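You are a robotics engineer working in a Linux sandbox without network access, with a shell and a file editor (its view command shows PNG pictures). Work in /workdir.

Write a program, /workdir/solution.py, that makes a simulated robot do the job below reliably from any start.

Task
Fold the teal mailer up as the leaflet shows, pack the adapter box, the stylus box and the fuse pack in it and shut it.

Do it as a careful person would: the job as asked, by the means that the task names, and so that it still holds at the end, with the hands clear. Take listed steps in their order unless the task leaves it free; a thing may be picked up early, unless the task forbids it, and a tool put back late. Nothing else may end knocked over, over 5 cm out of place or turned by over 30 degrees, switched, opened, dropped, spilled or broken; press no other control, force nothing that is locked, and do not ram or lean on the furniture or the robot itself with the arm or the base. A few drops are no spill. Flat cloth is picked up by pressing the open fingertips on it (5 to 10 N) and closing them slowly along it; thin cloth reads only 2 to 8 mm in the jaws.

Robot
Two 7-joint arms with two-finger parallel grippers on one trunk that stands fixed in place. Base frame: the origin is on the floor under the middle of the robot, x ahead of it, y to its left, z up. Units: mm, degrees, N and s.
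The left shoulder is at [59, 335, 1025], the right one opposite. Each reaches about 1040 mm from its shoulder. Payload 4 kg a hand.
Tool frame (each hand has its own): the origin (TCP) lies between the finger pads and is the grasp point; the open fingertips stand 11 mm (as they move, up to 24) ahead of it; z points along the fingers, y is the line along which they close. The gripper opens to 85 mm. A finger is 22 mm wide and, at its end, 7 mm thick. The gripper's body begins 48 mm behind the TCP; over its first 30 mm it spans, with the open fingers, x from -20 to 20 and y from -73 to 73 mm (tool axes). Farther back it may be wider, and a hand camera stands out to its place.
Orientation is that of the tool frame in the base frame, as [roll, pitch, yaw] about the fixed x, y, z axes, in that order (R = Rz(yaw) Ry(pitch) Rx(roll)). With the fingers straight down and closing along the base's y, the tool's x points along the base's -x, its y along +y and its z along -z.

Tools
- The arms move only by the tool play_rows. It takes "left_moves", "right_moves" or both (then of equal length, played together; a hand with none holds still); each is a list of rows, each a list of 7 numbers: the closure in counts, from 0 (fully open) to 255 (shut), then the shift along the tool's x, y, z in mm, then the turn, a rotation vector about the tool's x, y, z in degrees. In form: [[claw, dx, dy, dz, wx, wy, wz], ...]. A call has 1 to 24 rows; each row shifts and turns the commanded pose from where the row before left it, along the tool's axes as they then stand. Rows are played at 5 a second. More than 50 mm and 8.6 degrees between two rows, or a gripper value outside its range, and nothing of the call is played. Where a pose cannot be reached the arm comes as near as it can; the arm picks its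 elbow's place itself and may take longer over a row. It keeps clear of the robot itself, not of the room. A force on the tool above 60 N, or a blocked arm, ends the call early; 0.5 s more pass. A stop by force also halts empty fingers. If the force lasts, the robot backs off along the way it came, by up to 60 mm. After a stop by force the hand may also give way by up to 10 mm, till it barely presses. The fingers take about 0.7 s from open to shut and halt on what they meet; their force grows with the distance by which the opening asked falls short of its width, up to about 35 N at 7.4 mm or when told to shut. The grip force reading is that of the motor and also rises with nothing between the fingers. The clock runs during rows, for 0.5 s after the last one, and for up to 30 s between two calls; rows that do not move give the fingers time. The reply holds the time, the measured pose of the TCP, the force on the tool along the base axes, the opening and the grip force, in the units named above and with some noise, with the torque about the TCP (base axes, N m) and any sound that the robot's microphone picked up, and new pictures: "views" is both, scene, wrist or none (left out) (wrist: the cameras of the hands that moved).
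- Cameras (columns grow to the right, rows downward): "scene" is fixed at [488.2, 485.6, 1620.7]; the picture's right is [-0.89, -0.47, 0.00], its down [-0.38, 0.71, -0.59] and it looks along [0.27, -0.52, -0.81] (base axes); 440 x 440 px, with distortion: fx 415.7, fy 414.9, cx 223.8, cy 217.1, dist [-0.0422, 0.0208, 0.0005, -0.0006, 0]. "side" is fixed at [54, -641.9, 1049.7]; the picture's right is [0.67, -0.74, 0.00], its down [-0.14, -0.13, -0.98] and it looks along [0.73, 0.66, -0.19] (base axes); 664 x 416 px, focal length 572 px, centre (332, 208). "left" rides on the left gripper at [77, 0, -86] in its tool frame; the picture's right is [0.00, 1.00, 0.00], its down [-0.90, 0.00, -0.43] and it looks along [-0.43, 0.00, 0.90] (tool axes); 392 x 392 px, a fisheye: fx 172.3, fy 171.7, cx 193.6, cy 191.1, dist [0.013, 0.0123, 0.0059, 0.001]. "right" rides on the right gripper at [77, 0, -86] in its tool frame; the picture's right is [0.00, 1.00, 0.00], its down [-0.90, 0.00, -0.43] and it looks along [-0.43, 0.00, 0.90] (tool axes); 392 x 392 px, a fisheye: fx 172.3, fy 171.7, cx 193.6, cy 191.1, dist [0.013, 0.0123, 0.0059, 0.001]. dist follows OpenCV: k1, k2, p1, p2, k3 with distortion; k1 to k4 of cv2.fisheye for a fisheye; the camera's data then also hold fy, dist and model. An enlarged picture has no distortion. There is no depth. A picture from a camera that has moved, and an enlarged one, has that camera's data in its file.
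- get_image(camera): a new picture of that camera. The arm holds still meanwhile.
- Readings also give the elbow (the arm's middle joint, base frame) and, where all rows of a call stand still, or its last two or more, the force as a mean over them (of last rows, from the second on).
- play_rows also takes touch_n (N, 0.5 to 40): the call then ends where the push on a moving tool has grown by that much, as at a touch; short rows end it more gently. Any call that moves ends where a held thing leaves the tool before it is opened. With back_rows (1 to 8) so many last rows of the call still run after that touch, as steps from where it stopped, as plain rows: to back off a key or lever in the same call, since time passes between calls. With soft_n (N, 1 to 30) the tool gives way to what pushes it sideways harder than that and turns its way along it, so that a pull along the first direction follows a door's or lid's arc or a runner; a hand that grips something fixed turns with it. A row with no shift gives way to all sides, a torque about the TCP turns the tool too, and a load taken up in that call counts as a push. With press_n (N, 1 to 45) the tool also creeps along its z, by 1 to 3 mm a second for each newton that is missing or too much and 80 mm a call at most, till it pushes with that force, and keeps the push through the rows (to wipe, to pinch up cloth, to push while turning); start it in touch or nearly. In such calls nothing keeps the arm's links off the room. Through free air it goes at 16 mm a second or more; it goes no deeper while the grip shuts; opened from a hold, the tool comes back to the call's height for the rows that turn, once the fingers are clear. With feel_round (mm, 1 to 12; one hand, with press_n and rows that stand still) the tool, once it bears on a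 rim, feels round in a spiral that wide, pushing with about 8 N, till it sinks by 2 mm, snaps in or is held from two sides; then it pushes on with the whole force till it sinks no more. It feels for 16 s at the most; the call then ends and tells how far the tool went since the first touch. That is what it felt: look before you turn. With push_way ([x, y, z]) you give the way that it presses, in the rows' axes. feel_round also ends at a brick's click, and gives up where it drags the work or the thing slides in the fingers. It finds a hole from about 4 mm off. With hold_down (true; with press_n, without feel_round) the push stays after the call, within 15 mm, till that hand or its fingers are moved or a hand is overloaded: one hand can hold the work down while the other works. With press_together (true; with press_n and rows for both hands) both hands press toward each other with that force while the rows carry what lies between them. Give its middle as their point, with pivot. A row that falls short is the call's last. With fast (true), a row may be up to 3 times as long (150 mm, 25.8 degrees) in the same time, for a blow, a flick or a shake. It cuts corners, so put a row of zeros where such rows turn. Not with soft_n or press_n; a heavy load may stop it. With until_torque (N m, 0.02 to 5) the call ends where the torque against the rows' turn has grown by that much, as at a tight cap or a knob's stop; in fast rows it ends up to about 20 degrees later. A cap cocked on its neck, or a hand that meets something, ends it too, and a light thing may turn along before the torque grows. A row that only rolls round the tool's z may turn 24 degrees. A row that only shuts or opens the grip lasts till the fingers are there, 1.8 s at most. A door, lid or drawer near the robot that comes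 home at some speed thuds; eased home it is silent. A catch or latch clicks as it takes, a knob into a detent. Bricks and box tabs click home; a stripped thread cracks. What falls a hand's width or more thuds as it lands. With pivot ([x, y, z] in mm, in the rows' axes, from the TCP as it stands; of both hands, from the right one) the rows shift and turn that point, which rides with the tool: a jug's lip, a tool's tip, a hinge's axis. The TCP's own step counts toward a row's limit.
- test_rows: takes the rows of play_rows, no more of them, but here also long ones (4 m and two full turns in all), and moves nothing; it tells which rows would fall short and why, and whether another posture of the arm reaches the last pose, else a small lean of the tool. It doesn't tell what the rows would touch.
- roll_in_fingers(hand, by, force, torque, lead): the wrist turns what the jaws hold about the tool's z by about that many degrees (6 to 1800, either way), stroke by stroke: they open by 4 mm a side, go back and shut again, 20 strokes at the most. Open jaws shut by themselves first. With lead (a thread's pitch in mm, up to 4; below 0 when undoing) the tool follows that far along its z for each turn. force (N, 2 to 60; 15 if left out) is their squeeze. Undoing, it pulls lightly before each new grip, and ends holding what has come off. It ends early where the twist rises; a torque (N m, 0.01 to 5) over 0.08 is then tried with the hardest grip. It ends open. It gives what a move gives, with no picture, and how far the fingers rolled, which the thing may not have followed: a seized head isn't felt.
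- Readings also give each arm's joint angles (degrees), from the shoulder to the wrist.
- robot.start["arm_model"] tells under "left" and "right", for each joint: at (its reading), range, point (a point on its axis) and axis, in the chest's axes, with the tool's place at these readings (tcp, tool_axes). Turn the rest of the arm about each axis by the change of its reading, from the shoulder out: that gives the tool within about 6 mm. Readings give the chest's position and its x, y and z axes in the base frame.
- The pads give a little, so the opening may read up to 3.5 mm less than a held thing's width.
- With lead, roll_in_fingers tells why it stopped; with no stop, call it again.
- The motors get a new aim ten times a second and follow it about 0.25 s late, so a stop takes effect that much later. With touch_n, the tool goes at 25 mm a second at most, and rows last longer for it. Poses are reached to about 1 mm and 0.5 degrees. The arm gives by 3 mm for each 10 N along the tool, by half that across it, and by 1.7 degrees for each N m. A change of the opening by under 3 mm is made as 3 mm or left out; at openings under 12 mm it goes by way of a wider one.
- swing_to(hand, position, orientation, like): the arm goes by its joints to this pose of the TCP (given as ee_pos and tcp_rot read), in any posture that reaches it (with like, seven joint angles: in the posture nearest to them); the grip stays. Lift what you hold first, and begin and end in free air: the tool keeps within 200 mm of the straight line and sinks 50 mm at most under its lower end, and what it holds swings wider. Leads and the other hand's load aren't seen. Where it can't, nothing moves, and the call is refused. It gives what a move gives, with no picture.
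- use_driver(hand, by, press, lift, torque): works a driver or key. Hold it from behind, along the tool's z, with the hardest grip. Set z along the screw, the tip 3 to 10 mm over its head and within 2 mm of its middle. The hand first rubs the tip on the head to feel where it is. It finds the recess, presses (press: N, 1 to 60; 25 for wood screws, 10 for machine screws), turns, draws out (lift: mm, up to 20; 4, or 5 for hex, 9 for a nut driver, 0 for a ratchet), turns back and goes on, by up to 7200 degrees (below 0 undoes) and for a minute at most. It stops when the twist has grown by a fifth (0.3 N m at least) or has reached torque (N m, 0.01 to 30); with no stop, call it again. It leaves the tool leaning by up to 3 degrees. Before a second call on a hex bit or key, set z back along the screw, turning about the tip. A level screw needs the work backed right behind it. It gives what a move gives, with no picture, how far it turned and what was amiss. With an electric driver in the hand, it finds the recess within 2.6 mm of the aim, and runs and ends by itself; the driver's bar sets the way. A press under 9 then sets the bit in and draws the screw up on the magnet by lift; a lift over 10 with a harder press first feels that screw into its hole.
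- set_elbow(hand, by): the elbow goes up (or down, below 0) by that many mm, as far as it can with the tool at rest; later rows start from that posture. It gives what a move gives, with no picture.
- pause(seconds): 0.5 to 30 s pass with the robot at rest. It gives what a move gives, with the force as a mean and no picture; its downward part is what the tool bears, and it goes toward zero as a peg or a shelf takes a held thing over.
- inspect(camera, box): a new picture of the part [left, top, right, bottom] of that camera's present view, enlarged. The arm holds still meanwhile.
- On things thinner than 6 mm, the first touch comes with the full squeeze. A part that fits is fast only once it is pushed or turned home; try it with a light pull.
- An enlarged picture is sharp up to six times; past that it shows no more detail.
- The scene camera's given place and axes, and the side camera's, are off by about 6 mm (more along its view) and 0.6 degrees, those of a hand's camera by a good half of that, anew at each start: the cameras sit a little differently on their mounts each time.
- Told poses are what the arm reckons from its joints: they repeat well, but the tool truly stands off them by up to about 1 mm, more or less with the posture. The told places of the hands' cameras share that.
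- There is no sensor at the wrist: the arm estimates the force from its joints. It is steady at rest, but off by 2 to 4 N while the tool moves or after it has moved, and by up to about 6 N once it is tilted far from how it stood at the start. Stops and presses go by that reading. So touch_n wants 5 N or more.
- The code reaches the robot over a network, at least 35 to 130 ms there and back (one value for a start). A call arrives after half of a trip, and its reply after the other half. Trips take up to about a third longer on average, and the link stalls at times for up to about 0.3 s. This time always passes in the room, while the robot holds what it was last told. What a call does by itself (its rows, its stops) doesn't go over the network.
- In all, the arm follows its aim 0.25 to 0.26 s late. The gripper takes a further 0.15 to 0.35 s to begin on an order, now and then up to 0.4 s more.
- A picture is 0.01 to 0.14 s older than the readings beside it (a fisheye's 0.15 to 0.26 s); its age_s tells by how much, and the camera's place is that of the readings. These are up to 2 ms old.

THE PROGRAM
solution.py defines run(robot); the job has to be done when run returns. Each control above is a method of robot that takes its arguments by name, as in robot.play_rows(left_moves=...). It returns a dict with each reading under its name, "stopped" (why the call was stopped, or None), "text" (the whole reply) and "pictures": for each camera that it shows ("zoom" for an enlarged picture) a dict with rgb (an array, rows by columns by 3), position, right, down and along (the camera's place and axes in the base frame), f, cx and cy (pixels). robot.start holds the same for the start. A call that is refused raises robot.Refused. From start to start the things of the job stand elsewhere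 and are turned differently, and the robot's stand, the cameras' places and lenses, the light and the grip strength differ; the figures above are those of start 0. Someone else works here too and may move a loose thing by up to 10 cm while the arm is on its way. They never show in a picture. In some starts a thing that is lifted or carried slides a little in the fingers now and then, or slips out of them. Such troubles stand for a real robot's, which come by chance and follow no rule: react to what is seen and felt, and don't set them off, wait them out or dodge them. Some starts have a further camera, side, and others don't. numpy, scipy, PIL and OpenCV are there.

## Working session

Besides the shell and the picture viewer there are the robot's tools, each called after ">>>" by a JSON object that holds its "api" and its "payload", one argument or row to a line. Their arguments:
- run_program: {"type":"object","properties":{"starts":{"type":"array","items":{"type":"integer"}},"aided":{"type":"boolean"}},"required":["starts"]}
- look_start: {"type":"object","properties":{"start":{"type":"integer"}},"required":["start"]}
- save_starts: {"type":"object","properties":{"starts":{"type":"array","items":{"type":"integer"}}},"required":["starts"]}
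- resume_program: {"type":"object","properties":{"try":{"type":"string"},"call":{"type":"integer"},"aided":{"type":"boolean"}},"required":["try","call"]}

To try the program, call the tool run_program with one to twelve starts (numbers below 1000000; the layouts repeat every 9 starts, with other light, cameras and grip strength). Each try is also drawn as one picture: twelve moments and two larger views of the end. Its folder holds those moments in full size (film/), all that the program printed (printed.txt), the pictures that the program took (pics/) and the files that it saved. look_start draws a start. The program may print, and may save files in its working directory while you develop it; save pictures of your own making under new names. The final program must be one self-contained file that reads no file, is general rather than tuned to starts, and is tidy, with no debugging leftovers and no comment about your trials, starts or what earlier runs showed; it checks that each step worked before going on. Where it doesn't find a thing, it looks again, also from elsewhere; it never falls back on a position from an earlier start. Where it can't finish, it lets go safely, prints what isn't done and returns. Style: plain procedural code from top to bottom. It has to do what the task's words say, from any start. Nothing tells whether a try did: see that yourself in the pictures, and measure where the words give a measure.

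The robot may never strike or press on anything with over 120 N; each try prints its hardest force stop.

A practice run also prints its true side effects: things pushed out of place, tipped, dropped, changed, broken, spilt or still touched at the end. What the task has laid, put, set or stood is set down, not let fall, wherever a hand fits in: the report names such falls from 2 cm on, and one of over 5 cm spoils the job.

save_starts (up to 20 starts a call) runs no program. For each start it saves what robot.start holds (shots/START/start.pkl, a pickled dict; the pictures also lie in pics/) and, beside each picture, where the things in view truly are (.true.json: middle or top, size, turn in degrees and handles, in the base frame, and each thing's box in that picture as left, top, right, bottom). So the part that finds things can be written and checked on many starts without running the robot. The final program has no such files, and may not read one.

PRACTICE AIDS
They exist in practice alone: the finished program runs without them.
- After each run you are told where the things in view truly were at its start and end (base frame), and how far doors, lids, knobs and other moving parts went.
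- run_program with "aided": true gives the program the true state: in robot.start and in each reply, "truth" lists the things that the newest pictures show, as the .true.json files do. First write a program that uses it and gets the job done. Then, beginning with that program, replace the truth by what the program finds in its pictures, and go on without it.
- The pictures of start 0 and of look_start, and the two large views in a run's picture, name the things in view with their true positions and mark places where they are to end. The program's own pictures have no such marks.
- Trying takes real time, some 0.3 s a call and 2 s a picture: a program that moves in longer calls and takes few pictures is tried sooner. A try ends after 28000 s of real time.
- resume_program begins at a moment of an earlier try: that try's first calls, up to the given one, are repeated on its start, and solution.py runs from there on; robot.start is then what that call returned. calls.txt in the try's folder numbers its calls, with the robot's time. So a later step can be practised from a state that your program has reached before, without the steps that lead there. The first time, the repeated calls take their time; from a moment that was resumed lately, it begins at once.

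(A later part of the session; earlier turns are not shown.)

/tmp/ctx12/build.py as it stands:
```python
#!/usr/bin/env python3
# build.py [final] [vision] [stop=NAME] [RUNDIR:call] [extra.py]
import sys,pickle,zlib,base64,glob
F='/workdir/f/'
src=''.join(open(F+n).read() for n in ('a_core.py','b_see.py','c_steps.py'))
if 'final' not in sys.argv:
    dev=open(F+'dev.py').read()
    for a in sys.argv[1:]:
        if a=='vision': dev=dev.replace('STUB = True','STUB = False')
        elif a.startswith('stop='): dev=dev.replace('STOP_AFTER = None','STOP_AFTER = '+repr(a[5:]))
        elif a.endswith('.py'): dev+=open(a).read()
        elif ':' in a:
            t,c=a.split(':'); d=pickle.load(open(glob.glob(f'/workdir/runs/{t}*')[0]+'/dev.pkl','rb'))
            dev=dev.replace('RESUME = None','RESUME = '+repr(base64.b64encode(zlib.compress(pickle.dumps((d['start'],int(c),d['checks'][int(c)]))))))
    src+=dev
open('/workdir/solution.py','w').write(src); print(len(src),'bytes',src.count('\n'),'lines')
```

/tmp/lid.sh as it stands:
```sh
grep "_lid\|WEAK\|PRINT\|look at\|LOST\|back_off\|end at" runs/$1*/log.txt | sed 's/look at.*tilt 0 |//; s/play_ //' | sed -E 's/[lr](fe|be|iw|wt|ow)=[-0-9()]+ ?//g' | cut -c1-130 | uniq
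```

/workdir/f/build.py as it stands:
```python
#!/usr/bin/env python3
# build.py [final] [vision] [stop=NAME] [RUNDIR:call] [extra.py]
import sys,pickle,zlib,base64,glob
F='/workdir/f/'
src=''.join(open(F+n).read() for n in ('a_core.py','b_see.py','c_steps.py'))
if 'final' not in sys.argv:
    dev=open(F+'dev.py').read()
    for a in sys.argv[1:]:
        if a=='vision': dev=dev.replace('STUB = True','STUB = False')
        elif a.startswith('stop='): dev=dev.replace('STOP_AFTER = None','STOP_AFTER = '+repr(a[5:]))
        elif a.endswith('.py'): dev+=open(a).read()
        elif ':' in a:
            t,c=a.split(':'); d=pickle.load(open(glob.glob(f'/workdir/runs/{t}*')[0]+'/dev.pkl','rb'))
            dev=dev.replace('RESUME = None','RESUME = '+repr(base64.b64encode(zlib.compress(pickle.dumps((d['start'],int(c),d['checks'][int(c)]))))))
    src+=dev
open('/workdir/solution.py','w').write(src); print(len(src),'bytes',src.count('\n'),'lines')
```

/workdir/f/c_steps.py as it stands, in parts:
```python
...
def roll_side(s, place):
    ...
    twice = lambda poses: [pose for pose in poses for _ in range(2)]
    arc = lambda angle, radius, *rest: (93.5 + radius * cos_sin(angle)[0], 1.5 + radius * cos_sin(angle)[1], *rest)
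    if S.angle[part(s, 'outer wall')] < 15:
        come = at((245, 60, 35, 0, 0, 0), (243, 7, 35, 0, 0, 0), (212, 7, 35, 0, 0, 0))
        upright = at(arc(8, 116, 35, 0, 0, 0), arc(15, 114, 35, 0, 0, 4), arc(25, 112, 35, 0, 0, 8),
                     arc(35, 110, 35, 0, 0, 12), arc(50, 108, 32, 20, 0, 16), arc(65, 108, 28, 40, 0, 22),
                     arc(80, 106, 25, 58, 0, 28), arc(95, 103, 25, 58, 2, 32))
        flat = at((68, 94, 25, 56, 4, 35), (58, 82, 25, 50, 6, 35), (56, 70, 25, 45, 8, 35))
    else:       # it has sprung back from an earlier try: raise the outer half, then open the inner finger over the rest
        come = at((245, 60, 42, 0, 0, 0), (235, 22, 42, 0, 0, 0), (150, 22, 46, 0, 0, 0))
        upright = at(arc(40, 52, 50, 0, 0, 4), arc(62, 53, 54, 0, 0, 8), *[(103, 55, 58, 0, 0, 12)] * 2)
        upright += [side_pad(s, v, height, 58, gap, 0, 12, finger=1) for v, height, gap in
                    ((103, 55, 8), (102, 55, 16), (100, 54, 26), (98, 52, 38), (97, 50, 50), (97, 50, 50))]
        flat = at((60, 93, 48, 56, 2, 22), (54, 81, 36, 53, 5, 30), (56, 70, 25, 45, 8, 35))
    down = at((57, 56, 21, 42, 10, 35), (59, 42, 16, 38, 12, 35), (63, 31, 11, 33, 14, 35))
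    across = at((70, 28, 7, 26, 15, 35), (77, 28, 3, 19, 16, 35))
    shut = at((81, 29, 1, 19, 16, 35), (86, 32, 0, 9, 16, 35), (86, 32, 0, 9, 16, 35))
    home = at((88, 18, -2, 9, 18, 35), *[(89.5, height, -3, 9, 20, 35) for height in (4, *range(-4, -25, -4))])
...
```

>>> {"api": "resume_program", "payload": {
  "try": "077_start108",
  "call": 523,
  "aided": true
}}

```text
start 108: the program ran to its end; ended at 1533 s after 90 calls; force stops 0; side effects: none; picture: runs/078_start108/film.png
truly, at the start (base frame, mm): teal mailer middle [615.0, 56.0, 741.0], turned -99.0 degrees; adapter box middle [742.0, 316.0, 748.0], turned -94.0 degrees; teal mailer inside top [619.0, 55.0, 743.0], turned -99.0 degrees; stylus box middle [842.0, 252.0, 748.0], turned -107.0 degrees; fuse pack middle [822.0, -365.0, 748.0], turned -115.0 degrees; teal mailer right front ear middle [516.0, -42.0, 741.0], turned to -0.0 degrees (shut 90.0, open 0.0); teal mailer left front ear middle [553.0, 180.0, 741.0], turned to -0.0 degrees (shut 90.0, open 0.0); teal mailer right inner wall middle [583.0, -136.0, 741.0], turned to -0.0 degrees (shut 90.0, open 0.0); teal mailer right wall top middle [589.0, -102.0, 741.0], turned to -0.0 degrees (shut 90.0, open 0.0); teal mailer right outer wall middle [595.0, -68.0, 741.0], turned to -0.0 degrees (shut 90.0, open 0.0); teal mailer left wall top middle [641.0, 213.0, 741.0], turned to -0.0 degrees (shut 90.0, open 0.0); teal mailer left outer wall middle [636.0, 179.0, 741.0], turned to -0.0 degrees (shut 90.0, open 0.0); teal mailer left inner wall middle [647.0, 247.0, 741.0], turned to -0.0 degrees (shut 90.0, open 0.0); teal mailer front wall middle [533.0, 69.0, 741.0], turned to -0.0 degrees (shut 90.0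, open 0.0); teal mailer right back ear middle [677.0, -69.0, 741.0], turned to 0.0 degrees (shut 90.0, open 0.0); teal mailer left back ear middle [714.0, 153.0, 741.0], turned to 0.0 degrees (shut 90.0, open 0.0)
truly, at the end (base frame, mm): teal mailer middle [627.0, 54.0, 741.0], turned -87.0 degrees; adapter box middle [627.0, 109.0, 751.0], turned 4.0 degrees; teal mailer inside top [631.0, 54.0, 743.0], turned -87.0 degrees; stylus box middle [635.0, 0.0, 751.0], turned 5.0 degrees; fuse pack middle [633.0, 54.0, 751.0], turned -177.0 degrees; teal mailer left wall top middle [623.0, 144.0, 804.0], turned to 93.4 degrees (shut 90.0, open 0.0); teal mailer right wall top middle [632.0, -36.0, 805.0], turned to 86.0 degrees (shut 90.0, open 0.0); teal mailer left lid wing middle [625.0, 136.0, 780.0], turned to 89.0 degrees (shut 90.0, open 0.0); teal mailer left outer wall middle [623.0, 147.0, 773.0], turned to 89.6 degrees (shut 90.0, open 0.0); teal mailer right lid wing middle [633.0, -28.0, 780.0], turned to 90.2 degrees (shut 90.0, open 0.0); teal mailer left inner wall middle [623.0, 140.0, 773.0], turned to 86.0 degrees (shut 90.0, open 0.0); teal mailer right outer wall middle [632.0, -40.0, 773.0], turned to 89.6 degrees (shut 90.0, open 0.0); teal mailer left front ear middle [594.0, 142.0, 772.0], turned to 89.4 degrees (shut 90.0, open 0.0); teal mailer right front ear middle [603.0, -38.0, 772.0], turned to 89.4 degrees (shut 90.0, open 0.0); teal mailer right inner wall middle [632.0, -32.0, 774.0], turned to 93.3 degrees (shut 90.0, open 0.0); teal mailer left back ear middle [651.0, 145.0, 771.0], turned to 89.5 degrees (shut 90.0, open 0.0)
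truly, parts that move: teal mailer right front ear turns from 90 (shut) to 0 (open) degrees: -0 at the start, -28.6 to 165.6 on the way, 89.4 at the end; teal mailer left front ear turns from 90 (shut) to 0 (open) degrees: -0 at the start, -28.6 to 165.8 on the way, 89.4 at the end; teal mailer right inner wall turns from 90 (shut) to 0 (open) degrees: -0 at the start, -0.1 to 132.8 on the way, 93.3 at the end; teal mailer right wall top turns from 90 (shut) to 0 (open) degrees: -0 at the start, -0 to 87.8 on the way, 86 at the end; teal mailer right outer wall turns from 90 (shut) to 0 (open) degrees: -0 at the start, -0.2 to 90.5 on the way, 89.6 at the end; teal mailer left wall top turns from 90 (shut) to 0 (open) degrees: -0 at the start, -0 to 95 on the way, 93.4 at the end; teal mailer left outer wall turns from 90 (shut) to 0 (open) degrees: -0 at the start, -0.2 to 90.5 on the way, 89.6 at the end; teal mailer left inner wall turns from 90 (shut) to 0 (open) degrees: -0 at the start, -0.1 to 131.5 on the way, 86 at the end
Stopped while trying to shut the lid: simulated stop
Stopped while trying to shut the lid: simulated stop
The mailer is folded, packed and shut.
calls 613 clock 1531.3 real 1611 last ['shut the lid']
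```

```bash
cd /workdir; sh /tmp/lid.sh 078
```

```text
    fw=91 bw=89 rlw=90 llw=84 tf=69
WEAK 3
#537 1345s lower_lid:1665 l 23,15,160 F 1,0,2 w85 | 
#538 1346s lower_lid:1668 l -11,15,152 F 3,0,1 w85 | lid=12
#539 1347s lower_lid:1668 l -29,15,143 F 8,2,10 w86 | lid=28
PRINT Stopped while trying to shut the lid: simulated stop
#540 1349s back_off:346 l -26,15,214 F -1,2,-1 w85 | lid=14
    fw=91 bw=91 rlw=90 llw=84 lid=14(17) tf=69(65)
    fw=91 bw=91 rlw=90 llw=84 lid=14(17) tf=69(66)
    fw=91 bw=91 rlw=90 llw=84 lid=14(17) tf=69
WEAK 5
#566 1414s lower_lid:1665 l 8,15,158 F 1,1,0 w85 | 
#567 1415s lower_lid:1668 l -23,15,144 F 3,2,2 w85 | lid=24
#568 1416s lower_lid:1668 l -38,15,127 F 3,2,2 w85 | llw=88 lid=45
#569 1420s lower_lid:1673 l -24,15,125 F -1,0,2 w35 | lid=49 tf=118
#570 1422s lower_lid:1674 l -38,16,101 F 2,-1,1 w49 | lid=61 tf=108
PRINT Stopped while trying to shut the lid: simulated stop
#571 1424s back_off:346 l -76,15,171 F 1,-1,0 w63 | lid=32 tf=70
    fw=90 bw=91 rlw=90 llw=86 lid=32 tf=70
    fw=90 bw=91 rlw=90 llw=86 lid=32 tf=70(72)
#590 1486s lower_lid:1665 l -12,16,150 F 0,0,-1 w85 | 
#591 1487s lower_lid:1668 l -35,15,133 F 1,1,0 w85 | lid=42
#592 1488s lower_lid:1668 l -39,15,126 F 1,1,3 w85 | lid=50
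#593 1491s lower_lid:1673 l -24,15,124 F -1,-1,2 w36 | lid=53 tf=108
#594 1493s lower_lid:1674 l -35,15,103 F 4,1,3 w40 | lid=64 tf=106
#595 1495s lower_lid:1675 l -45,15,103 F 4,1,3 w71 | 
#596 1496s press_lid:1691 l -52,15,94 F 1,3,4 w71 | lid=83 tf=96
#597 1498s press_lid:1692 l -52,15,85 F 0,2,2 w70 | lid=91 tf=89
#598 1501s pause press_lid:1693 | 
#599 1502s press_lid:1694 l -50,15,146 F 1,2,-1 w70 | 
    fw=89 bw=91 rlw=90 llw=89(85) lid=91 tf=89
PRINT The mailer is folded, packed and shut.
   end at [624.7  53.4 739.2] 2.9 err [-2.3 -0.6] -0.1 tilt 0 | fw=89 bw=91 rlw=90 llw=89(85) lid=91 tf=89
```

```bash
cd /workdir; python3 - <<'E'
p='/workdir/f/c_steps.py'; s=open(p).read()
s=s.replace("    else:       # it has sprung back from an earlier try: raise the outer half, then open the inner finger over the rest\n",
            "    else:       # a half-raised wall is pushed upright low down, and the inner finger then opens over its top\n")
open(p,'w').write(s)
E
python3 f/build.py final; diff /tmp/solution_final_b.py solution.py; awk 'length>130' solution.py | wc -l; python3 -m pyflakes solution.py 2>&1 | head -3; grep -n "open(\|pickle\|truth\|import " solution.py; cp solution.py /tmp/solution_final_c.py; cp f/*.py /tmp/ctx12/
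```

```text
77310 bytes 1724 lines
709c709
<         results.append(refine(expected, favour=12))
---
>         results.append(refine(expected, favour=len(expected) ** 2 / 2))      # a sweep of many hinges can fit by chance
1304c1304
<     if S.angle[part(s, 'outer wall')] < 35:
---
>     if S.angle[part(s, 'outer wall')] < 15:
1310,1313c1310,1315
<     else:
<         come = at((95, 135, 25, 85, 2, 35), (85, 100, 25, 85, 2, 35))
<         upright = at((70, 84, 25, 85, 4, 35))
<         flat = at((62, 80, 25, 66, 6, 35), (58, 76, 25, 52, 6, 35), (56, 70, 25, 45, 8, 35))
---
>     else:       # a half-raised wall is pushed upright low down, and the inner finger then opens over its top
>         come = at((245, 60, 42, 0, 0, 0), (235, 22, 42, 0, 0, 0), (150, 22, 46, 0, 0, 0))
>         upright = at(arc(40, 52, 50, 0, 0, 4), arc(62, 53, 54, 0, 0, 8), *[(103, 55, 58, 0, 0, 12)] * 2)
>         upright += [side_pad(s, v, height, 58, gap, 0, 12, finger=1) for v, height, gap in
>                     ((103, 55, 8), (102, 55, 16), (100, 54, 26), (98, 52, 38), (97, 50, 50), (97, 50, 50))]
>         flat = at((60, 93, 48, 56, 2, 22), (54, 81, 36, 53, 5, 30), (56, 70, 25, 45, 8, 35))
1323a1326,1327
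>     if gap_of(s) > down[-1][2] + 8:
>         raise Blocked('the fingers have caught on the side wall')
1
python3.13: No module named pyflakes
11:import re
12:from types import SimpleNamespace
14:import cv2
15:import numpy as np
16:from scipy.optimize import least_squares
17:from scipy.spatial.transform import Rotation
```

>>> {"api": "run_program", "payload": {
  "starts": [300,301,302,303,304,305,306,307,308,309,310,311],
  "aided": false
}}

```text
start 300: the program ran to its end; ended at 1130 s after 462 calls; force stops 0; side effects: none; picture: runs/079_start300/film.png
truly, at the start (base frame, mm): teal mailer middle [598.0, -29.0, 741.0], turned -90.0 degrees; adapter box middle [707.0, 247.0, 748.0], turned -89.0 degrees; teal mailer inside top [602.0, -29.0, 743.0], turned -90.0 degrees; stylus box middle [813.0, 240.0, 748.0], turned -95.0 degrees; fuse pack middle [864.0, -249.0, 748.0], turned -78.0 degrees; teal mailer right front ear middle [517.0, -142.0, 741.0], turned to -0.0 degrees (shut 90.0, open 0.0); teal mailer left inner wall middle [597.0, 165.0, 741.0], turned to -0.0 degrees (shut 90.0, open 0.0); teal mailer left wall top middle [597.0, 131.0, 741.0], turned to -0.0 degrees (shut 90.0, open 0.0); teal mailer left front ear middle [516.0, 84.0, 741.0], turned to -0.0 degrees (shut 90.0, open 0.0); teal mailer right outer wall middle [599.0, -154.0, 741.0], turned to -0.0 degrees (shut 90.0, open 0.0); teal mailer right wall top middle [599.0, -188.0, 741.0], turned to -0.0 degrees (shut 90.0, open 0.0); teal mailer right inner wall middle [599.0, -222.0, 741.0], turned to -0.0 degrees (shut 90.0, open 0.0); teal mailer left outer wall middle [597.0, 96.0, 741.0], turned to -0.0 degrees (shut 90.0, open 0.0); teal mailer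 front wall middle [515.0, -29.0, 741.0], turned to 0.0 degrees (shut 90.0, open 0.0); teal mailer right back ear middle [680.0, -141.0, 741.0], turned to 0.0 degrees (shut 90.0, open 0.0); teal mailer left back ear middle [679.0, 84.0, 741.0], turned to 0.0 degrees (shut 90.0, open 0.0)
truly, at the end (base frame, mm): teal mailer middle [594.0, -29.0, 741.0], turned -92.0 degrees; adapter box middle [597.0, 27.0, 751.0], turned -1.0 degrees; teal mailer inside top [598.0, -29.0, 743.0], turned -92.0 degrees; stylus box middle [593.0, -82.0, 751.0], turned -3.0 degrees; fuse pack middle [597.0, -28.0, 751.0], turned 178.0 degrees; teal mailer right wall top middle [591.0, -119.0, 804.0], turned to 91.1 degrees (shut 90.0, open 0.0); teal mailer left wall top middle [596.0, 61.0, 804.0], turned to 92.2 degrees (shut 90.0, open 0.0); teal mailer right lid wing middle [592.0, -111.0, 780.0], turned to 89.0 degrees (shut 90.0, open 0.0); teal mailer right outer wall middle [591.0, -123.0, 773.0], turned to 89.6 degrees (shut 90.0, open 0.0); teal mailer left lid wing middle [597.0, 53.0, 780.0], turned to 89.0 degrees (shut 90.0, open 0.0); teal mailer right inner wall middle [591.0, -115.0, 774.0], turned to 88.2 degrees (shut 90.0, open 0.0); teal mailer left outer wall middle [597.0, 64.0, 773.0], turned to 89.6 degrees (shut 90.0, open 0.0); teal mailer right front ear middle [562.0, -118.0, 772.0], turned to 89.4 degrees (shut 90.0, open 0.0); teal mailer right back ear middle [619.0, -120.0, 771.0], turned to 89.5 degrees (shut 90.0, open 0.0); teal mailer left inner wall middle [596.0, 57.0, 774.0], turned to 87.1 degrees (shut 90.0, open 0.0); teal mailer left front ear middle [567.0, 62.0, 772.0], turned to 89.4 degrees (shut 90.0, open 0.0)
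truly, parts that move: teal mailer right front ear turns from 90 (shut) to 0 (open) degrees: -0 at the start, -27.8 to 164.1 on the way, 89.4 at the end; teal mailer left inner wall turns from 90 (shut) to 0 (open) degrees: -0 at the start, -0 to 133.1 on the way, 87.1 at the end; teal mailer left wall top turns from 90 (shut) to 0 (open) degrees: -0 at the start, -0 to 94.4 on the way, 92.2 at the end; teal mailer left front ear turns from 90 (shut) to 0 (open) degrees: -0 at the start, -27.8 to 166.5 on the way, 89.4 at the end; teal mailer right outer wall turns from 90 (shut) to 0 (open) degrees: -0 at the start, -0.2 to 90.4 on the way, 89.6 at the end; teal mailer right wall top turns from 90 (shut) to 0 (open) degrees: -0 at the start, -0 to 94.5 on the way, 91.1 at the end; teal mailer right inner wall turns from 90 (shut) to 0 (open) degrees: -0 at the start, -0 to 132.6 on the way, 88.2 at the end; teal mailer left outer wall turns from 90 (shut) to 0 (open) degrees: -0 at the start, -0.2 to 90.5 on the way, 89.6 at the end
The mailer is folded, packed and shut.

start 301: the program ran to its end; ended at 1018 s after 416 calls; force stops 0; side effects: none; picture: runs/079_start301/film.png
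truly, at the start (base frame, mm): teal mailer middle [612.0, 43.0, 741.0], turned -80.0 degrees; adapter box middle [686.0, 265.0, 748.0], turned -105.0 degrees; teal mailer inside top [616.0, 43.0, 743.0], turned -80.0 degrees; stylus box middle [774.0, 273.0, 748.0], turned -94.0 degrees; fuse pack middle [736.0, -339.0, 748.0], turned -124.0 degrees; teal mailer right front ear middle [551.0, -82.0, 741.0], turned to -0.0 degrees (shut 90.0, open 0.0); teal mailer right inner wall middle [645.0, -148.0, 741.0], turned to -0.0 degrees (shut 90.0, open 0.0); teal mailer right wall top middle [639.0, -115.0, 741.0], turned to -0.0 degrees (shut 90.0, open 0.0); teal mailer left inner wall middle [579.0, 234.0, 741.0], turned to -0.0 degrees (shut 90.0, open 0.0); teal mailer right outer wall middle [633.0, -81.0, 741.0], turned to -0.0 degrees (shut 90.0, open 0.0); teal mailer left wall top middle [585.0, 200.0, 741.0], turned to -0.0 degrees (shut 90.0, open 0.0); teal mailer left front ear middle [512.0, 140.0, 741.0], turned to -0.0 degrees (shut 90.0, open 0.0); teal mailer left outer wall middle [591.0, 166.0, 741.0], turned to -0.0 degrees (shut 90.0, open 0.0); teal mailer front wall middle [530.0, 29.0, 741.0], turned to 0.0 degrees (shut 90.0, open 0.0); teal mailer right back ear middle [711.0, -54.0, 741.0], turned to 0.0 degrees (shut 90.0, open 0.0); teal mailer left back ear middle [673.0, 167.0, 741.0], turned to 0.0 degrees (shut 90.0, open 0.0)
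truly, at the end (base frame, mm): teal mailer middle [599.0, 53.0, 741.0], turned -88.0 degrees; adapter box middle [603.0, 106.0, 751.0], turned 2.0 degrees; teal mailer inside top [603.0, 53.0, 743.0], turned -88.0 degrees; stylus box middle [608.0, -2.0, 751.0], turned 4.0 degrees; fuse pack middle [602.0, 51.0, 751.0], turned -178.0 degrees; teal mailer left wall top middle [595.0, 143.0, 804.0], turned to 90.8 degrees (shut 90.0, open 0.0); teal mailer right wall top middle [602.0, -37.0, 804.0], turned to 92.5 degrees (shut 90.0, open 0.0); teal mailer left lid wing middle [597.0, 135.0, 780.0], turned to 89.0 degrees (shut 90.0, open 0.0); teal mailer left outer wall middle [595.0, 146.0, 773.0], turned to 89.6 degrees (shut 90.0, open 0.0); teal mailer left inner wall middle [595.0, 139.0, 774.0], turned to 88.5 degrees (shut 90.0, open 0.0); teal mailer right lid wing middle [604.0, -29.0, 779.0], turned to 89.0 degrees (shut 90.0, open 0.0); teal mailer left front ear middle [566.0, 142.0, 772.0], turned to 89.4 degrees (shut 90.0, open 0.0); teal mailer right outer wall middle [603.0, -40.0, 773.0], turned to 89.6 degrees (shut 90.0, open 0.0); teal mailer left back ear middle [623.0, 144.0, 771.0], turned to 89.5 degrees (shut 90.0, open 0.0); teal mailer right front ear middle [573.0, -38.0, 772.0], turned to 89.4 degrees (shut 90.0, open 0.0); teal mailer right inner wall middle [602.0, -33.0, 774.0], turned to 86.8 degrees (shut 90.0, open 0.0)
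truly, parts that move: teal mailer right front ear turns from 90 (shut) to 0 (open) degrees: -0 at the start, -27.8 to 164.2 on the way, 89.4 at the end; teal mailer right inner wall turns from 90 (shut) to 0 (open) degrees: -0 at the start, -0 to 111 on the way, 86.8 at the end; teal mailer right wall top turns from 90 (shut) to 0 (open) degrees: -0 at the start, -0 to 97.8 on the way, 92.5 at the end; teal mailer left inner wall turns from 90 (shut) to 0 (open) degrees: -0 at the start, -0 to 134.4 on the way, 88.5 at the end; teal mailer right outer wall turns from 90 (shut) to 0 (open) degrees: -0 at the start, -0.2 to 90.4 on the way, 89.6 at the end; teal mailer left wall top turns from 90 (shut) to 0 (open) degrees: -0 at the start, -0 to 93.6 on the way, 90.8 at the end; teal mailer left front ear turns from 90 (shut) to 0 (open) degrees: -0 at the start, -27.8 to 164.8 on the way, 89.4 at the end; teal mailer left outer wall turns from 90 (shut) to 0 (open) degrees: -0 at the start, -0.2 to 90.5 on the way, 89.6 at the end
The mailer is folded, packed and shut.

start 302: the program ran to its end; ended at 1050 s after 442 calls; force stops 0; side effects: none; picture: runs/079_start302/film.png
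truly, at the start (base frame, mm): teal mailer middle [609.0, -61.0, 741.0], turned -79.0 degrees; adapter box middle [716.0, 197.0, 748.0], turned -96.0 degrees; teal mailer inside top [613.0, -60.0, 743.0], turned -79.0 degrees; stylus box middle [803.0, 189.0, 748.0], turned -121.0 degrees; fuse pack middle [849.0, -390.0, 748.0], turned -77.0 degrees; teal mailer right front ear middle [551.0, -187.0, 741.0], turned to -0.0 degrees (shut 90.0, open 0.0); teal mailer right wall top middle [640.0, -218.0, 741.0], turned to -0.0 degrees (shut 90.0, open 0.0); teal mailer right inner wall middle [647.0, -251.0, 741.0], turned to -0.0 degrees (shut 90.0, open 0.0); teal mailer right outer wall middle [633.0, -184.0, 741.0], turned to -0.0 degrees (shut 90.0, open 0.0); teal mailer left inner wall middle [572.0, 129.0, 741.0], turned to -0.0 degrees (shut 90.0, open 0.0); teal mailer front wall middle [528.0, -77.0, 741.0], turned to 0.0 degrees (shut 90.0, open 0.0); teal mailer left wall top middle [578.0, 96.0, 741.0], turned to -0.0 degrees (shut 90.0, open 0.0); teal mailer right back ear middle [711.0, -156.0, 741.0], turned to 0.0 degrees (shut 90.0, open 0.0); teal mailer left outer wall middle [585.0, 62.0, 741.0], turned to -0.0 degrees (shut 90.0, open 0.0); teal mailer left front ear middle [508.0, 34.0, 741.0], turned to -0.0 degrees (shut 90.0, open 0.0); teal mailer left back ear middle [668.0, 65.0, 741.0], turned to 0.0 degrees (shut 90.0, open 0.0)
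truly, at the end (base frame, mm): teal mailer middle [599.0, -50.0, 741.0], turned -91.0 degrees; adapter box middle [602.0, 4.0, 751.0], turned 0.0 degrees; teal mailer inside top [603.0, -50.0, 743.0], turned -91.0 degrees; stylus box middle [600.0, -102.0, 751.0], turned 1.0 degrees; fuse pack middle [600.0, -49.0, 751.0], turned 179.0 degrees; teal mailer right wall top middle [597.0, -140.0, 804.0], turned to 91.2 degrees (shut 90.0, open 0.0); teal mailer left wall top middle [600.0, 40.0, 805.0], turned to 89.3 degrees (shut 90.0, open 0.0); teal mailer right lid wing middle [598.0, -132.0, 780.0], turned to 89.0 degrees (shut 90.0, open 0.0); teal mailer right outer wall middle [597.0, -144.0, 773.0], turned to 89.6 degrees (shut 90.0, open 0.0); teal mailer left lid wing middle [601.0, 32.0, 780.0], turned to 89.0 degrees (shut 90.0, open 0.0); teal mailer right inner wall middle [597.0, -136.0, 774.0], turned to 88.1 degrees (shut 90.0, open 0.0); teal mailer right front ear middle [568.0, -140.0, 772.0], turned to 89.4 degrees (shut 90.0, open 0.0); teal mailer left outer wall middle [600.0, 44.0, 773.0], turned to 89.6 degrees (shut 90.0, open 0.0); teal mailer right back ear middle [625.0, -141.0, 771.0], turned to 89.5 degrees (shut 90.0, open 0.0); teal mailer left inner wall middle [600.0, 36.0, 774.0], turned to 90.1 degrees (shut 90.0, open 0.0); teal mailer left front ear middle [571.0, 41.0, 772.0], turned to 89.4 degrees (shut 90.0, open 0.0)
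truly, parts that move: teal mailer right front ear turns from 90 (shut) to 0 (open) degrees: -0 at the start, -26.7 to 169.2 on the way, 89.4 at the end; teal mailer right wall top turns from 90 (shut) to 0 (open) degrees: -0 at the start, -0 to 94 on the way, 91.2 at the end; teal mailer right inner wall turns from 90 (shut) to 0 (open) degrees: -0 at the start, -0 to 133.9 on the way, 88.1 at the end; teal mailer right outer wall turns from 90 (shut) to 0 (open) degrees: -0 at the start, -0.2 to 90.5 on the way, 89.6 at the end; teal mailer left inner wall turns from 90 (shut) to 0 (open) degrees: -0 at the start, -0 to 131.1 on the way, 90.1 at the end; teal mailer front wall turns from 90 (shut) to 0 (open) degrees: 0 at the start, 0 to 147.8 on the way, 89.3 at the end; teal mailer left wall top turns from 90 (shut) to 0 (open) degrees: -0 at the start, -0 to 90.4 on the way, 89.3 at the end; teal mailer right back ear turns from 90 (shut) to 0 (open) degrees: 0 at the start, -28.9 to 156.2 on the way, 89.5 at the end
The mailer is folded, packed and shut.

start 303: the program ran to its end; ended at 1089 s after 441 calls; force stops 0; side effects: none; picture: runs/079_start303/film.png
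truly, at the start (base frame, mm): teal mailer middle [624.0, -121.0, 741.0], turned -67.0 degrees; adapter box middle [566.0, 211.0, 748.0], turned -101.0 degrees; teal mailer inside top [627.0, -119.0, 743.0], turned -67.0 degrees; stylus box middle [668.0, 165.0, 748.0], turned -78.0 degrees; fuse pack middle [823.0, -343.0, 748.0], turned -138.0 degrees; teal mailer front wall middle [547.0, -152.0, 741.0], turned to 0.0 degrees (shut 90.0, open 0.0); teal mailer left inner wall middle [550.0, 58.0, 741.0], turned to -0.0 degrees (shut 90.0, open 0.0); teal mailer right front ear middle [591.0, -256.0, 741.0], turned to -0.0 degrees (shut 90.0, open 0.0); teal mailer left wall top middle [563.0, 27.0, 741.0], turned to -0.0 degrees (shut 90.0, open 0.0); teal mailer left outer wall middle [576.0, -5.0, 741.0], turned to -0.0 degrees (shut 90.0, open 0.0); teal mailer right outer wall middle [672.0, -236.0, 741.0], turned to -0.0 degrees (shut 90.0, open 0.0); teal mailer left front ear middle [505.0, -48.0, 741.0], turned to -0.0 degrees (shut 90.0, open 0.0); teal mailer right wall top middle [685.0, -268.0, 741.0], turned to -0.0 degrees (shut 90.0, open 0.0); teal mailer left back ear middle [656.0, 15.0, 741.0], turned to 0.0 degrees (shut 90.0, open 0.0); teal mailer right inner wall middle [698.0, -300.0, 741.0], turned to -0.0 degrees (shut 90.0, open 0.0); teal mailer left lid wing middle [735.0, 39.0, 741.0], turned to 0.0 degrees (shut 90.0, open 0.0)
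truly, at the end (base frame, mm): teal mailer middle [598.0, -103.0, 741.0], turned -92.0 degrees; adapter box middle [604.0, -50.0, 751.0], turned -1.0 degrees; teal mailer inside top [602.0, -103.0, 743.0], turned -92.0 degrees; stylus box middle [601.0, -157.0, 751.0], turned 0.0 degrees; fuse pack middle [605.0, -104.0, 751.0], turned 178.0 degrees; teal mailer right wall top middle [595.0, -193.0, 805.0], turned to 88.9 degrees (shut 90.0, open 0.0); teal mailer left wall top middle [601.0, -13.0, 804.0], turned to 92.0 degrees (shut 90.0, open 0.0); teal mailer right lid wing middle [596.0, -185.0, 780.0], turned to 89.0 degrees (shut 90.0, open 0.0); teal mailer left lid wing middle [602.0, -21.0, 780.0], turned to 89.0 degrees (shut 90.0, open 0.0); teal mailer right outer wall middle [595.0, -196.0, 773.0], turned to 89.6 degrees (shut 90.0, open 0.0); teal mailer left outer wall middle [601.0, -9.0, 773.0], turned to 89.6 degrees (shut 90.0, open 0.0); teal mailer right inner wall middle [595.0, -189.0, 774.0], turned to 90.5 degrees (shut 90.0, open 0.0); teal mailer left inner wall middle [601.0, -17.0, 774.0], turned to 87.3 degrees (shut 90.0, open 0.0); teal mailer left front ear middle [572.0, -12.0, 772.0], turned to 89.4 degrees (shut 90.0, open 0.0); teal mailer right front ear middle [566.0, -192.0, 772.0], turned to 89.4 degrees (shut 90.0, open 0.0); teal mailer right back ear middle [623.0, -194.0, 771.0], turned to 89.5 degrees (shut 90.0, open 0.0)
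truly, parts that move: teal mailer front wall turns from 90 (shut) to 0 (open) degrees: 0 at the start, 0 to 148.5 on the way, 89.3 at the end; teal mailer left inner wall turns from 90 (shut) to 0 (open) degrees: -0 at the start, -0 to 134.5 on the way, 87.3 at the end; teal mailer right front ear turns from 90 (shut) to 0 (open) degrees: -0 at the start, -27.8 to 163.2 on the way, 89.4 at the end; teal mailer left wall top turns from 90 (shut) to 0 (open) degrees: -0 at the start, -0 to 93.6 on the way, 92 at the end; teal mailer left outer wall turns from 90 (shut) to 0 (open) degrees: -0 at the start, -0.2 to 90.5 on the way, 89.6 at the end; teal mailer right outer wall turns from 90 (shut) to 0 (open) degrees: -0 at the start, -0.2 to 90.5 on the way, 89.6 at the end; teal mailer left front ear turns from 90 (shut) to 0 (open) degrees: -0 at the start, -27.8 to 167.8 on the way, 89.4 at the end; teal mailer right wall top turns from 90 (shut) to 0 (open) degrees: -0 at the start, -0 to 90.5 on the way, 88.9 at the end
The mailer is folded, packed and shut.

start 304: the program ran to its end; ended at 997 s after 398 calls; force stops 0; side effects: none; picture: runs/079_start304/film.png
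truly, at the start (base frame, mm): teal mailer middle [630.0, -44.0, 741.0], turned -88.0 degrees; adapter box middle [669.0, 254.0, 748.0], turned -105.0 degrees; teal mailer inside top [634.0, -44.0, 743.0], turned -88.0 degrees; stylus box middle [751.0, 260.0, 748.0], turned -95.0 degrees; fuse pack middle [748.0, -343.0, 748.0], turned -63.0 degrees; teal mailer right front ear middle [552.0, -159.0, 741.0], turned to -0.0 degrees (shut 90.0, open 0.0); teal mailer right wall top middle [636.0, -204.0, 741.0], turned to -0.0 degrees (shut 90.0, open 0.0); teal mailer right outer wall middle [634.0, -169.0, 741.0], turned to -0.0 degrees (shut 90.0, open 0.0); teal mailer right inner wall middle [637.0, -238.0, 741.0], turned to -0.0 degrees (shut 90.0, open 0.0); teal mailer front wall middle [547.0, -47.0, 741.0], turned to 0.0 degrees (shut 90.0, open 0.0); teal mailer left inner wall middle [623.0, 150.0, 741.0], turned to -0.0 degrees (shut 90.0, open 0.0); teal mailer right back ear middle [715.0, -153.0, 741.0], turned to 0.0 degrees (shut 90.0, open 0.0); teal mailer left front ear middle [544.0, 66.0, 741.0], turned to -0.0 degrees (shut 90.0, open 0.0); teal mailer left wall top middle [624.0, 116.0, 741.0], turned to -0.0 degrees (shut 90.0, open 0.0); teal mailer left outer wall middle [625.0, 81.0, 741.0], turned to -0.0 degrees (shut 90.0, open 0.0); teal mailer back wall middle [713.0, -41.0, 741.0], turned to -0.0 degrees (shut 90.0, open 0.0)
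truly, at the end (base frame, mm): teal mailer middle [597.0, -44.0, 741.0], turned -90.0 degrees; adapter box middle [601.0, 10.0, 751.0], turned -1.0 degrees; teal mailer inside top [601.0, -44.0, 743.0], turned -90.0 degrees; stylus box middle [602.0, -98.0, 751.0], turned 2.0 degrees; fuse pack middle [602.0, -44.0, 751.0], turned -180.0 degrees; teal mailer right wall top middle [597.0, -135.0, 805.0], turned to 85.5 degrees (shut 90.0, open 0.0); teal mailer left wall top middle [597.0, 46.0, 804.0], turned to 90.7 degrees (shut 90.0, open 0.0); teal mailer right lid wing middle [598.0, -127.0, 780.0], turned to 89.0 degrees (shut 90.0, open 0.0); teal mailer right outer wall middle [597.0, -138.0, 773.0], turned to 89.6 degrees (shut 90.0, open 0.0); teal mailer left lid wing middle [599.0, 38.0, 780.0], turned to 89.0 degrees (shut 90.0, open 0.0); teal mailer right inner wall middle [597.0, -131.0, 774.0], turned to 93.8 degrees (shut 90.0, open 0.0); teal mailer left outer wall middle [597.0, 49.0, 773.0], turned to 89.6 degrees (shut 90.0, open 0.0); teal mailer right front ear middle [568.0, -134.0, 772.0], turned to 89.4 degrees (shut 90.0, open 0.0); teal mailer left inner wall middle [597.0, 42.0, 774.0], turned to 88.7 degrees (shut 90.0, open 0.0); teal mailer right back ear middle [625.0, -135.0, 771.0], turned to 89.5 degrees (shut 90.0, open 0.0); teal mailer left front ear middle [568.0, 46.0, 772.0], turned to 89.4 degrees (shut 90.0, open 0.0)
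truly, parts that move: teal mailer right front ear turns from 90 (shut) to 0 (open) degrees: -0 at the start, -27.8 to 165.5 on the way, 89.4 at the end; teal mailer right wall top turns from 90 (shut) to 0 (open) degrees: -0 at the start, -0 to 88.4 on the way, 85.5 at the end; teal mailer right outer wall turns from 90 (shut) to 0 (open) degrees: -0 at the start, -0.2 to 90.4 on the way, 89.6 at the end; teal mailer right inner wall turns from 90 (shut) to 0 (open) degrees: -0 at the start, -0 to 133.1 on the way, 93.8 at the end; teal mailer front wall turns from 90 (shut) to 0 (open) degrees: 0 at the start, 0 to 148.6 on the way, 89.3 at the end; teal mailer left inner wall turns from 90 (shut) to 0 (open) degrees: -0 at the start, -0 to 133.5 on the way, 88.7 at the end; teal mailer right back ear turns from 90 (shut) to 0 (open) degrees: 0 at the start, -30.5 to 156.5 on the way, 89.5 at the end; teal mailer left front ear turns from 90 (shut) to 0 (open) degrees: -0 at the start, -27.8 to 164.6 on the way, 89.4 at the end
The mailer is folded, packed and shut.

start 305: the program ran to its end; ended at 1076 s after 443 calls; force stops 0; side effects: none; picture: runs/079_start305/film.png
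truly, at the start (base frame, mm): teal mailer middle [611.0, -16.0, 741.0], turned -99.0 degrees; adapter box middle [748.0, 164.0, 748.0], turned -97.0 degrees; teal mailer inside top [615.0, -17.0, 743.0], turned -99.0 degrees; stylus box middle [700.0, 263.0, 748.0], turned -64.0 degrees; fuse pack middle [761.0, -296.0, 748.0], turned -92.0 degrees; teal mailer left front ear middle [549.0, 108.0, 741.0], turned to -0.0 degrees (shut 90.0, open 0.0); teal mailer left inner wall middle [642.0, 175.0, 741.0], turned to -0.0 degrees (shut 90.0, open 0.0); teal mailer left wall top middle [637.0, 141.0, 741.0], turned to -0.0 degrees (shut 90.0, open 0.0); teal mailer left outer wall middle [631.0, 107.0, 741.0], turned to -0.0 degrees (shut 90.0, open 0.0); teal mailer right front ear middle [513.0, -115.0, 741.0], turned to -0.0 degrees (shut 90.0, open 0.0); teal mailer front wall middle [530.0, -3.0, 741.0], turned to 0.0 degrees (shut 90.0, open 0.0); teal mailer right wall top middle [586.0, -174.0, 741.0], turned to -0.0 degrees (shut 90.0, open 0.0); teal mailer right outer wall middle [592.0, -140.0, 741.0], turned to -0.0 degrees (shut 90.0, open 0.0); teal mailer right inner wall middle [581.0, -208.0, 741.0], turned to -0.0 degrees (shut 90.0, open 0.0); teal mailer left back ear middle [710.0, 82.0, 741.0], turned to 0.0 degrees (shut 90.0, open 0.0); teal mailer right back ear middle [674.0, -140.0, 741.0], turned to 0.0 degrees (shut 90.0, open 0.0)
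truly, at the end (base frame, mm): teal mailer middle [599.0, -26.0, 741.0], turned -92.0 degrees; adapter box middle [604.0, 27.0, 751.0], turned -4.0 degrees; teal mailer inside top [603.0, -27.0, 743.0], turned -92.0 degrees; stylus box middle [600.0, -52.0, 751.0], turned -2.0 degrees; fuse pack middle [600.0, -21.0, 762.0], turned 178.0 degrees; teal mailer right wall top middle [596.0, -116.0, 804.0], turned to 91.9 degrees (shut 90.0, open 0.0); teal mailer left wall top middle [603.0, 64.0, 804.0], turned to 92.2 degrees (shut 90.0, open 0.0); teal mailer right lid wing middle [597.0, -109.0, 779.0], turned to 89.0 degrees (shut 90.0, open 0.0); teal mailer right outer wall middle [595.0, -120.0, 773.0], turned to 89.6 degrees (shut 90.0, open 0.0); teal mailer left lid wing middle [604.0, 56.0, 779.0], turned to 89.0 degrees (shut 90.0, open 0.0); teal mailer right inner wall middle [596.0, -113.0, 774.0], turned to 87.4 degrees (shut 90.0, open 0.0); teal mailer left outer wall middle [604.0, 67.0, 773.0], turned to 89.6 degrees (shut 90.0, open 0.0); teal mailer right front ear middle [566.0, -115.0, 772.0], turned to 89.4 degrees (shut 90.0, open 0.0); teal mailer right back ear middle [624.0, -118.0, 771.0], turned to 89.5 degrees (shut 90.0, open 0.0); teal mailer left front ear middle [574.0, 65.0, 772.0], turned to 89.4 degrees (shut 90.0, open 0.0); teal mailer left inner wall middle [603.0, 60.0, 774.0], turned to 87.2 degrees (shut 90.0, open 0.0)
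truly, parts that move: teal mailer left front ear turns from 90 (shut) to 0 (open) degrees: -0 at the start, -26.9 to 166.4 on the way, 89.4 at the end; teal mailer left inner wall turns from 90 (shut) to 0 (open) degrees: -0 at the start, -0 to 132 on the way, 87.2 at the end; teal mailer left wall top turns from 90 (shut) to 0 (open) degrees: -0 at the start, -0 to 94.2 on the way, 92.2 at the end; teal mailer left outer wall turns from 90 (shut) to 0 (open) degrees: -0 at the start, -0.2 to 90.5 on the way, 89.6 at the end; teal mailer right front ear turns from 90 (shut) to 0 (open) degrees: -0 at the start, -26.9 to 164.4 on the way, 89.4 at the end; teal mailer front wall turns from 90 (shut) to 0 (open) degrees: 0 at the start, 0 to 147.9 on the way, 89.2 at the end; teal mailer right wall top turns from 90 (shut) to 0 (open) degrees: -0 at the start, -0 to 94.6 on the way, 91.9 at the end; teal mailer right outer wall turns from 90 (shut) to 0 (open) degrees: -0 at the start, -0.2 to 90.5 on the way, 89.6 at the end
Stopped while trying to pack the stylus box: stopped in row 6 (left hand): the held thing left the tool; the commanded pose is now the measured one
The mailer is folded, packed and shut.

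start 306: the program ran to its end; ended at 1054 s after 455 calls; force stops 0; side effects: none; picture: runs/079_start306/film.png
truly, at the start (base frame, mm): teal mailer middle [615.0, 56.0, 741.0], turned -99.0 degrees; adapter box middle [742.0, 317.0, 748.0], turned -94.0 degrees; teal mailer inside top [619.0, 55.0, 743.0], turned -99.0 degrees; stylus box middle [842.0, 253.0, 748.0], turned -107.0 degrees; fuse pack middle [822.0, -365.0, 748.0], turned -115.0 degrees; teal mailer right inner wall middle [583.0, -135.0, 741.0], turned to -0.0 degrees (shut 90.0, open 0.0); teal mailer right wall top middle [589.0, -102.0, 741.0], turned to -0.0 degrees (shut 90.0, open 0.0); teal mailer left inner wall middle [647.0, 247.0, 741.0], turned to -0.0 degrees (shut 90.0, open 0.0); teal mailer left front ear middle [553.0, 180.0, 741.0], turned to -0.0 degrees (shut 90.0, open 0.0); teal mailer right front ear middle [516.0, -42.0, 741.0], turned to -0.0 degrees (shut 90.0, open 0.0); teal mailer right outer wall middle [595.0, -68.0, 741.0], turned to -0.0 degrees (shut 90.0, open 0.0); teal mailer left wall top middle [641.0, 213.0, 741.0], turned to -0.0 degrees (shut 90.0, open 0.0); teal mailer left outer wall middle [635.0, 179.0, 741.0], turned to -0.0 degrees (shut 90.0, open 0.0); teal mailer right back ear middle [677.0, -69.0, 741.0], turned to 0.0 degrees (shut 90.0, open 0.0); teal mailer front wall middle [533.0, 69.0, 741.0], turned to -0.0 degrees (shut 90.0, open 0.0); teal mailer left back ear middle [714.0, 153.0, 741.0], turned to 0.0 degrees (shut 90.0, open 0.0)
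truly, at the end (base frame, mm): teal mailer middle [618.0, 48.0, 741.0], turned -87.0 degrees; adapter box middle [624.0, 101.0, 751.0], turned 4.0 degrees; teal mailer inside top [622.0, 48.0, 743.0], turned -87.0 degrees; stylus box middle [628.0, -5.0, 751.0], turned 5.0 degrees; fuse pack middle [626.0, 48.0, 751.0], turned -177.0 degrees; teal mailer left wall top middle [614.0, 138.0, 804.0], turned to 91.1 degrees (shut 90.0, open 0.0); teal mailer right wall top middle [623.0, -43.0, 804.0], turned to 92.0 degrees (shut 90.0, open 0.0); teal mailer left lid wing middle [616.0, 130.0, 780.0], turned to 89.0 degrees (shut 90.0, open 0.0); teal mailer left outer wall middle [614.0, 141.0, 773.0], turned to 89.6 degrees (shut 90.0, open 0.0); teal mailer right lid wing middle [624.0, -35.0, 780.0], turned to 89.0 degrees (shut 90.0, open 0.0); teal mailer left inner wall middle [614.0, 134.0, 774.0], turned to 88.2 degrees (shut 90.0, open 0.0); teal mailer right outer wall middle [623.0, -46.0, 773.0], turned to 89.6 degrees (shut 90.0, open 0.0); teal mailer left front ear middle [585.0, 136.0, 772.0], turned to 89.4 degrees (shut 90.0, open 0.0); teal mailer right front ear middle [593.0, -44.0, 772.0], turned to 89.4 degrees (shut 90.0, open 0.0); teal mailer left back ear middle [642.0, 139.0, 771.0], turned to 89.5 degrees (shut 90.0, open 0.0); teal mailer right inner wall middle [622.0, -39.0, 774.0], turned to 87.3 degrees (shut 90.0, open 0.0)
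truly, parts that move: teal mailer right inner wall turns from 90 (shut) to 0 (open) degrees: -0 at the start, -0 to 133.5 on the way, 87.3 at the end; teal mailer right wall top turns from 90 (shut) to 0 (open) degrees: -0 at the start, -0 to 93.9 on the way, 92 at the end; teal mailer left inner wall turns from 90 (shut) to 0 (open) degrees: -0 at the start, -0 to 132.1 on the way, 88.2 at the end; teal mailer left front ear turns from 90 (shut) to 0 (open) degrees: -0 at the start, -27.8 to 167.2 on the way, 89.4 at the end; teal mailer right front ear turns from 90 (shut) to 0 (open) degrees: -0 at the start, -27.8 to 165.1 on the way, 89.4 at the end; teal mailer right outer wall turns from 90 (shut) to 0 (open) degrees: -0 at the start, -0.1 to 90.5 on the way, 89.6 at the end; teal mailer left wall top turns from 90 (shut) to 0 (open) degrees: -0 at the start, -0 to 94.3 on the way, 91.1 at the end; teal mailer left outer wall turns from 90 (shut) to 0 (open) degrees: -0 at the start, -0.2 to 90.4 on the way, 89.6 at the end
The mailer is folded, packed and shut.

start 307: the program ran to its end; ended at 1065 s after 434 calls; force stops 0; side effects: none; picture: runs/079_start307/film.png
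truly, at the start (base frame, mm): teal mailer middle [596.0, 66.0, 741.0], turned -79.0 degrees; adapter box middle [706.0, 310.0, 748.0], turned -87.0 degrees; teal mailer inside top [600.0, 67.0, 743.0], turned -79.0 degrees; stylus box middle [863.0, 270.0, 748.0], turned -74.0 degrees; fuse pack middle [708.0, -250.0, 748.0], turned -112.0 degrees; teal mailer right front ear middle [539.0, -60.0, 741.0], turned to -0.0 degrees (shut 90.0, open 0.0); teal mailer right inner wall middle [635.0, -124.0, 741.0], turned to -0.0 degrees (shut 90.0, open 0.0); teal mailer right wall top middle [628.0, -91.0, 741.0], turned to -0.0 degrees (shut 90.0, open 0.0); teal mailer right outer wall middle [621.0, -57.0, 741.0], turned to -0.0 degrees (shut 90.0, open 0.0); teal mailer left front ear middle [494.0, 160.0, 741.0], turned to -0.0 degrees (shut 90.0, open 0.0); teal mailer left inner wall middle [558.0, 256.0, 741.0], turned to -0.0 degrees (shut 90.0, open 0.0); teal mailer left wall top middle [565.0, 223.0, 741.0], turned to -0.0 degrees (shut 90.0, open 0.0); teal mailer left outer wall middle [572.0, 189.0, 741.0], turned to -0.0 degrees (shut 90.0, open 0.0); teal mailer front wall middle [515.0, 50.0, 741.0], turned to 0.0 degrees (shut 90.0, open 0.0); teal mailer right back ear middle [699.0, -28.0, 741.0], turned to 0.0 degrees (shut 90.0, open 0.0); teal mailer left back ear middle [654.0, 192.0, 741.0], turned to 0.0 degrees (shut 90.0, open 0.0)
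truly, at the end (base frame, mm): teal mailer middle [594.0, 79.0, 741.0], turned -88.0 degrees; adapter box middle [600.0, 134.0, 751.0], turned 1.0 degrees; teal mailer inside top [598.0, 79.0, 743.0], turned -88.0 degrees; stylus box middle [605.0, 27.0, 751.0], turned 5.0 degrees; fuse pack middle [603.0, 80.0, 751.0], turned -178.0 degrees; teal mailer left wall top middle [590.0, 169.0, 805.0], turned to 88.4 degrees (shut 90.0, open 0.0); teal mailer right wall top middle [598.0, -11.0, 804.0], turned to 91.5 degrees (shut 90.0, open 0.0); teal mailer left lid wing middle [592.0, 162.0, 780.0], turned to 89.0 degrees (shut 90.0, open 0.0); teal mailer left outer wall middle [590.0, 173.0, 773.0], turned to 89.6 degrees (shut 90.0, open 0.0); teal mailer right lid wing middle [599.0, -3.0, 780.0], turned to 89.1 degrees (shut 90.0, open 0.0); teal mailer left inner wall middle [590.0, 165.0, 774.0], turned to 90.9 degrees (shut 90.0, open 0.0); teal mailer right outer wall middle [598.0, -14.0, 773.0], turned to 89.6 degrees (shut 90.0, open 0.0); teal mailer left front ear middle [561.0, 168.0, 772.0], turned to 89.4 degrees (shut 90.0, open 0.0); teal mailer left back ear middle [618.0, 170.0, 771.0], turned to 89.5 degrees (shut 90.0, open 0.0); teal mailer right inner wall middle [597.0, -7.0, 774.0], turned to 87.8 degrees (shut 90.0, open 0.0); teal mailer right front ear middle [568.0, -12.0, 772.0], turned to 89.4 degrees (shut 90.0, open 0.0)
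truly, parts that move: teal mailer right front ear turns from 90 (shut) to 0 (open) degrees: -0 at the start, -27.1 to 165.8 on the way, 89.4 at the end; teal mailer right inner wall turns from 90 (shut) to 0 (open) degrees: -0 at the start, -0 to 133.1 on the way, 87.8 at the end; teal mailer right wall top turns from 90 (shut) to 0 (open) degrees: -0 at the start, -0 to 92.9 on the way, 91.5 at the end; teal mailer right outer wall turns from 90 (shut) to 0 (open) degrees: -0 at the start, -0.1 to 90.5 on the way, 89.6 at the end; teal mailer left front ear turns from 90 (shut) to 0 (open) degrees: -0 at the start, -27.1 to 167 on the way, 89.4 at the end; teal mailer left inner wall turns from 90 (shut) to 0 (open) degrees: -0 at the start, -0 to 133.6 on the way, 90.9 at the end; teal mailer left wall top turns from 90 (shut) to 0 (open) degrees: -0 at the start, -0 to 90.1 on the way, 88.4 at the end; teal mailer left outer wall turns from 90 (shut) to 0 (open) degrees: -0 at the start, -0.2 to 90.5 on the way, 89.6 at the end
The mailer is folded, packed and shut.

start 308: the program ran to its end; ended at 1002 s after 409 calls; force stops 0; side effects: none; picture: runs/079_start308/film.png
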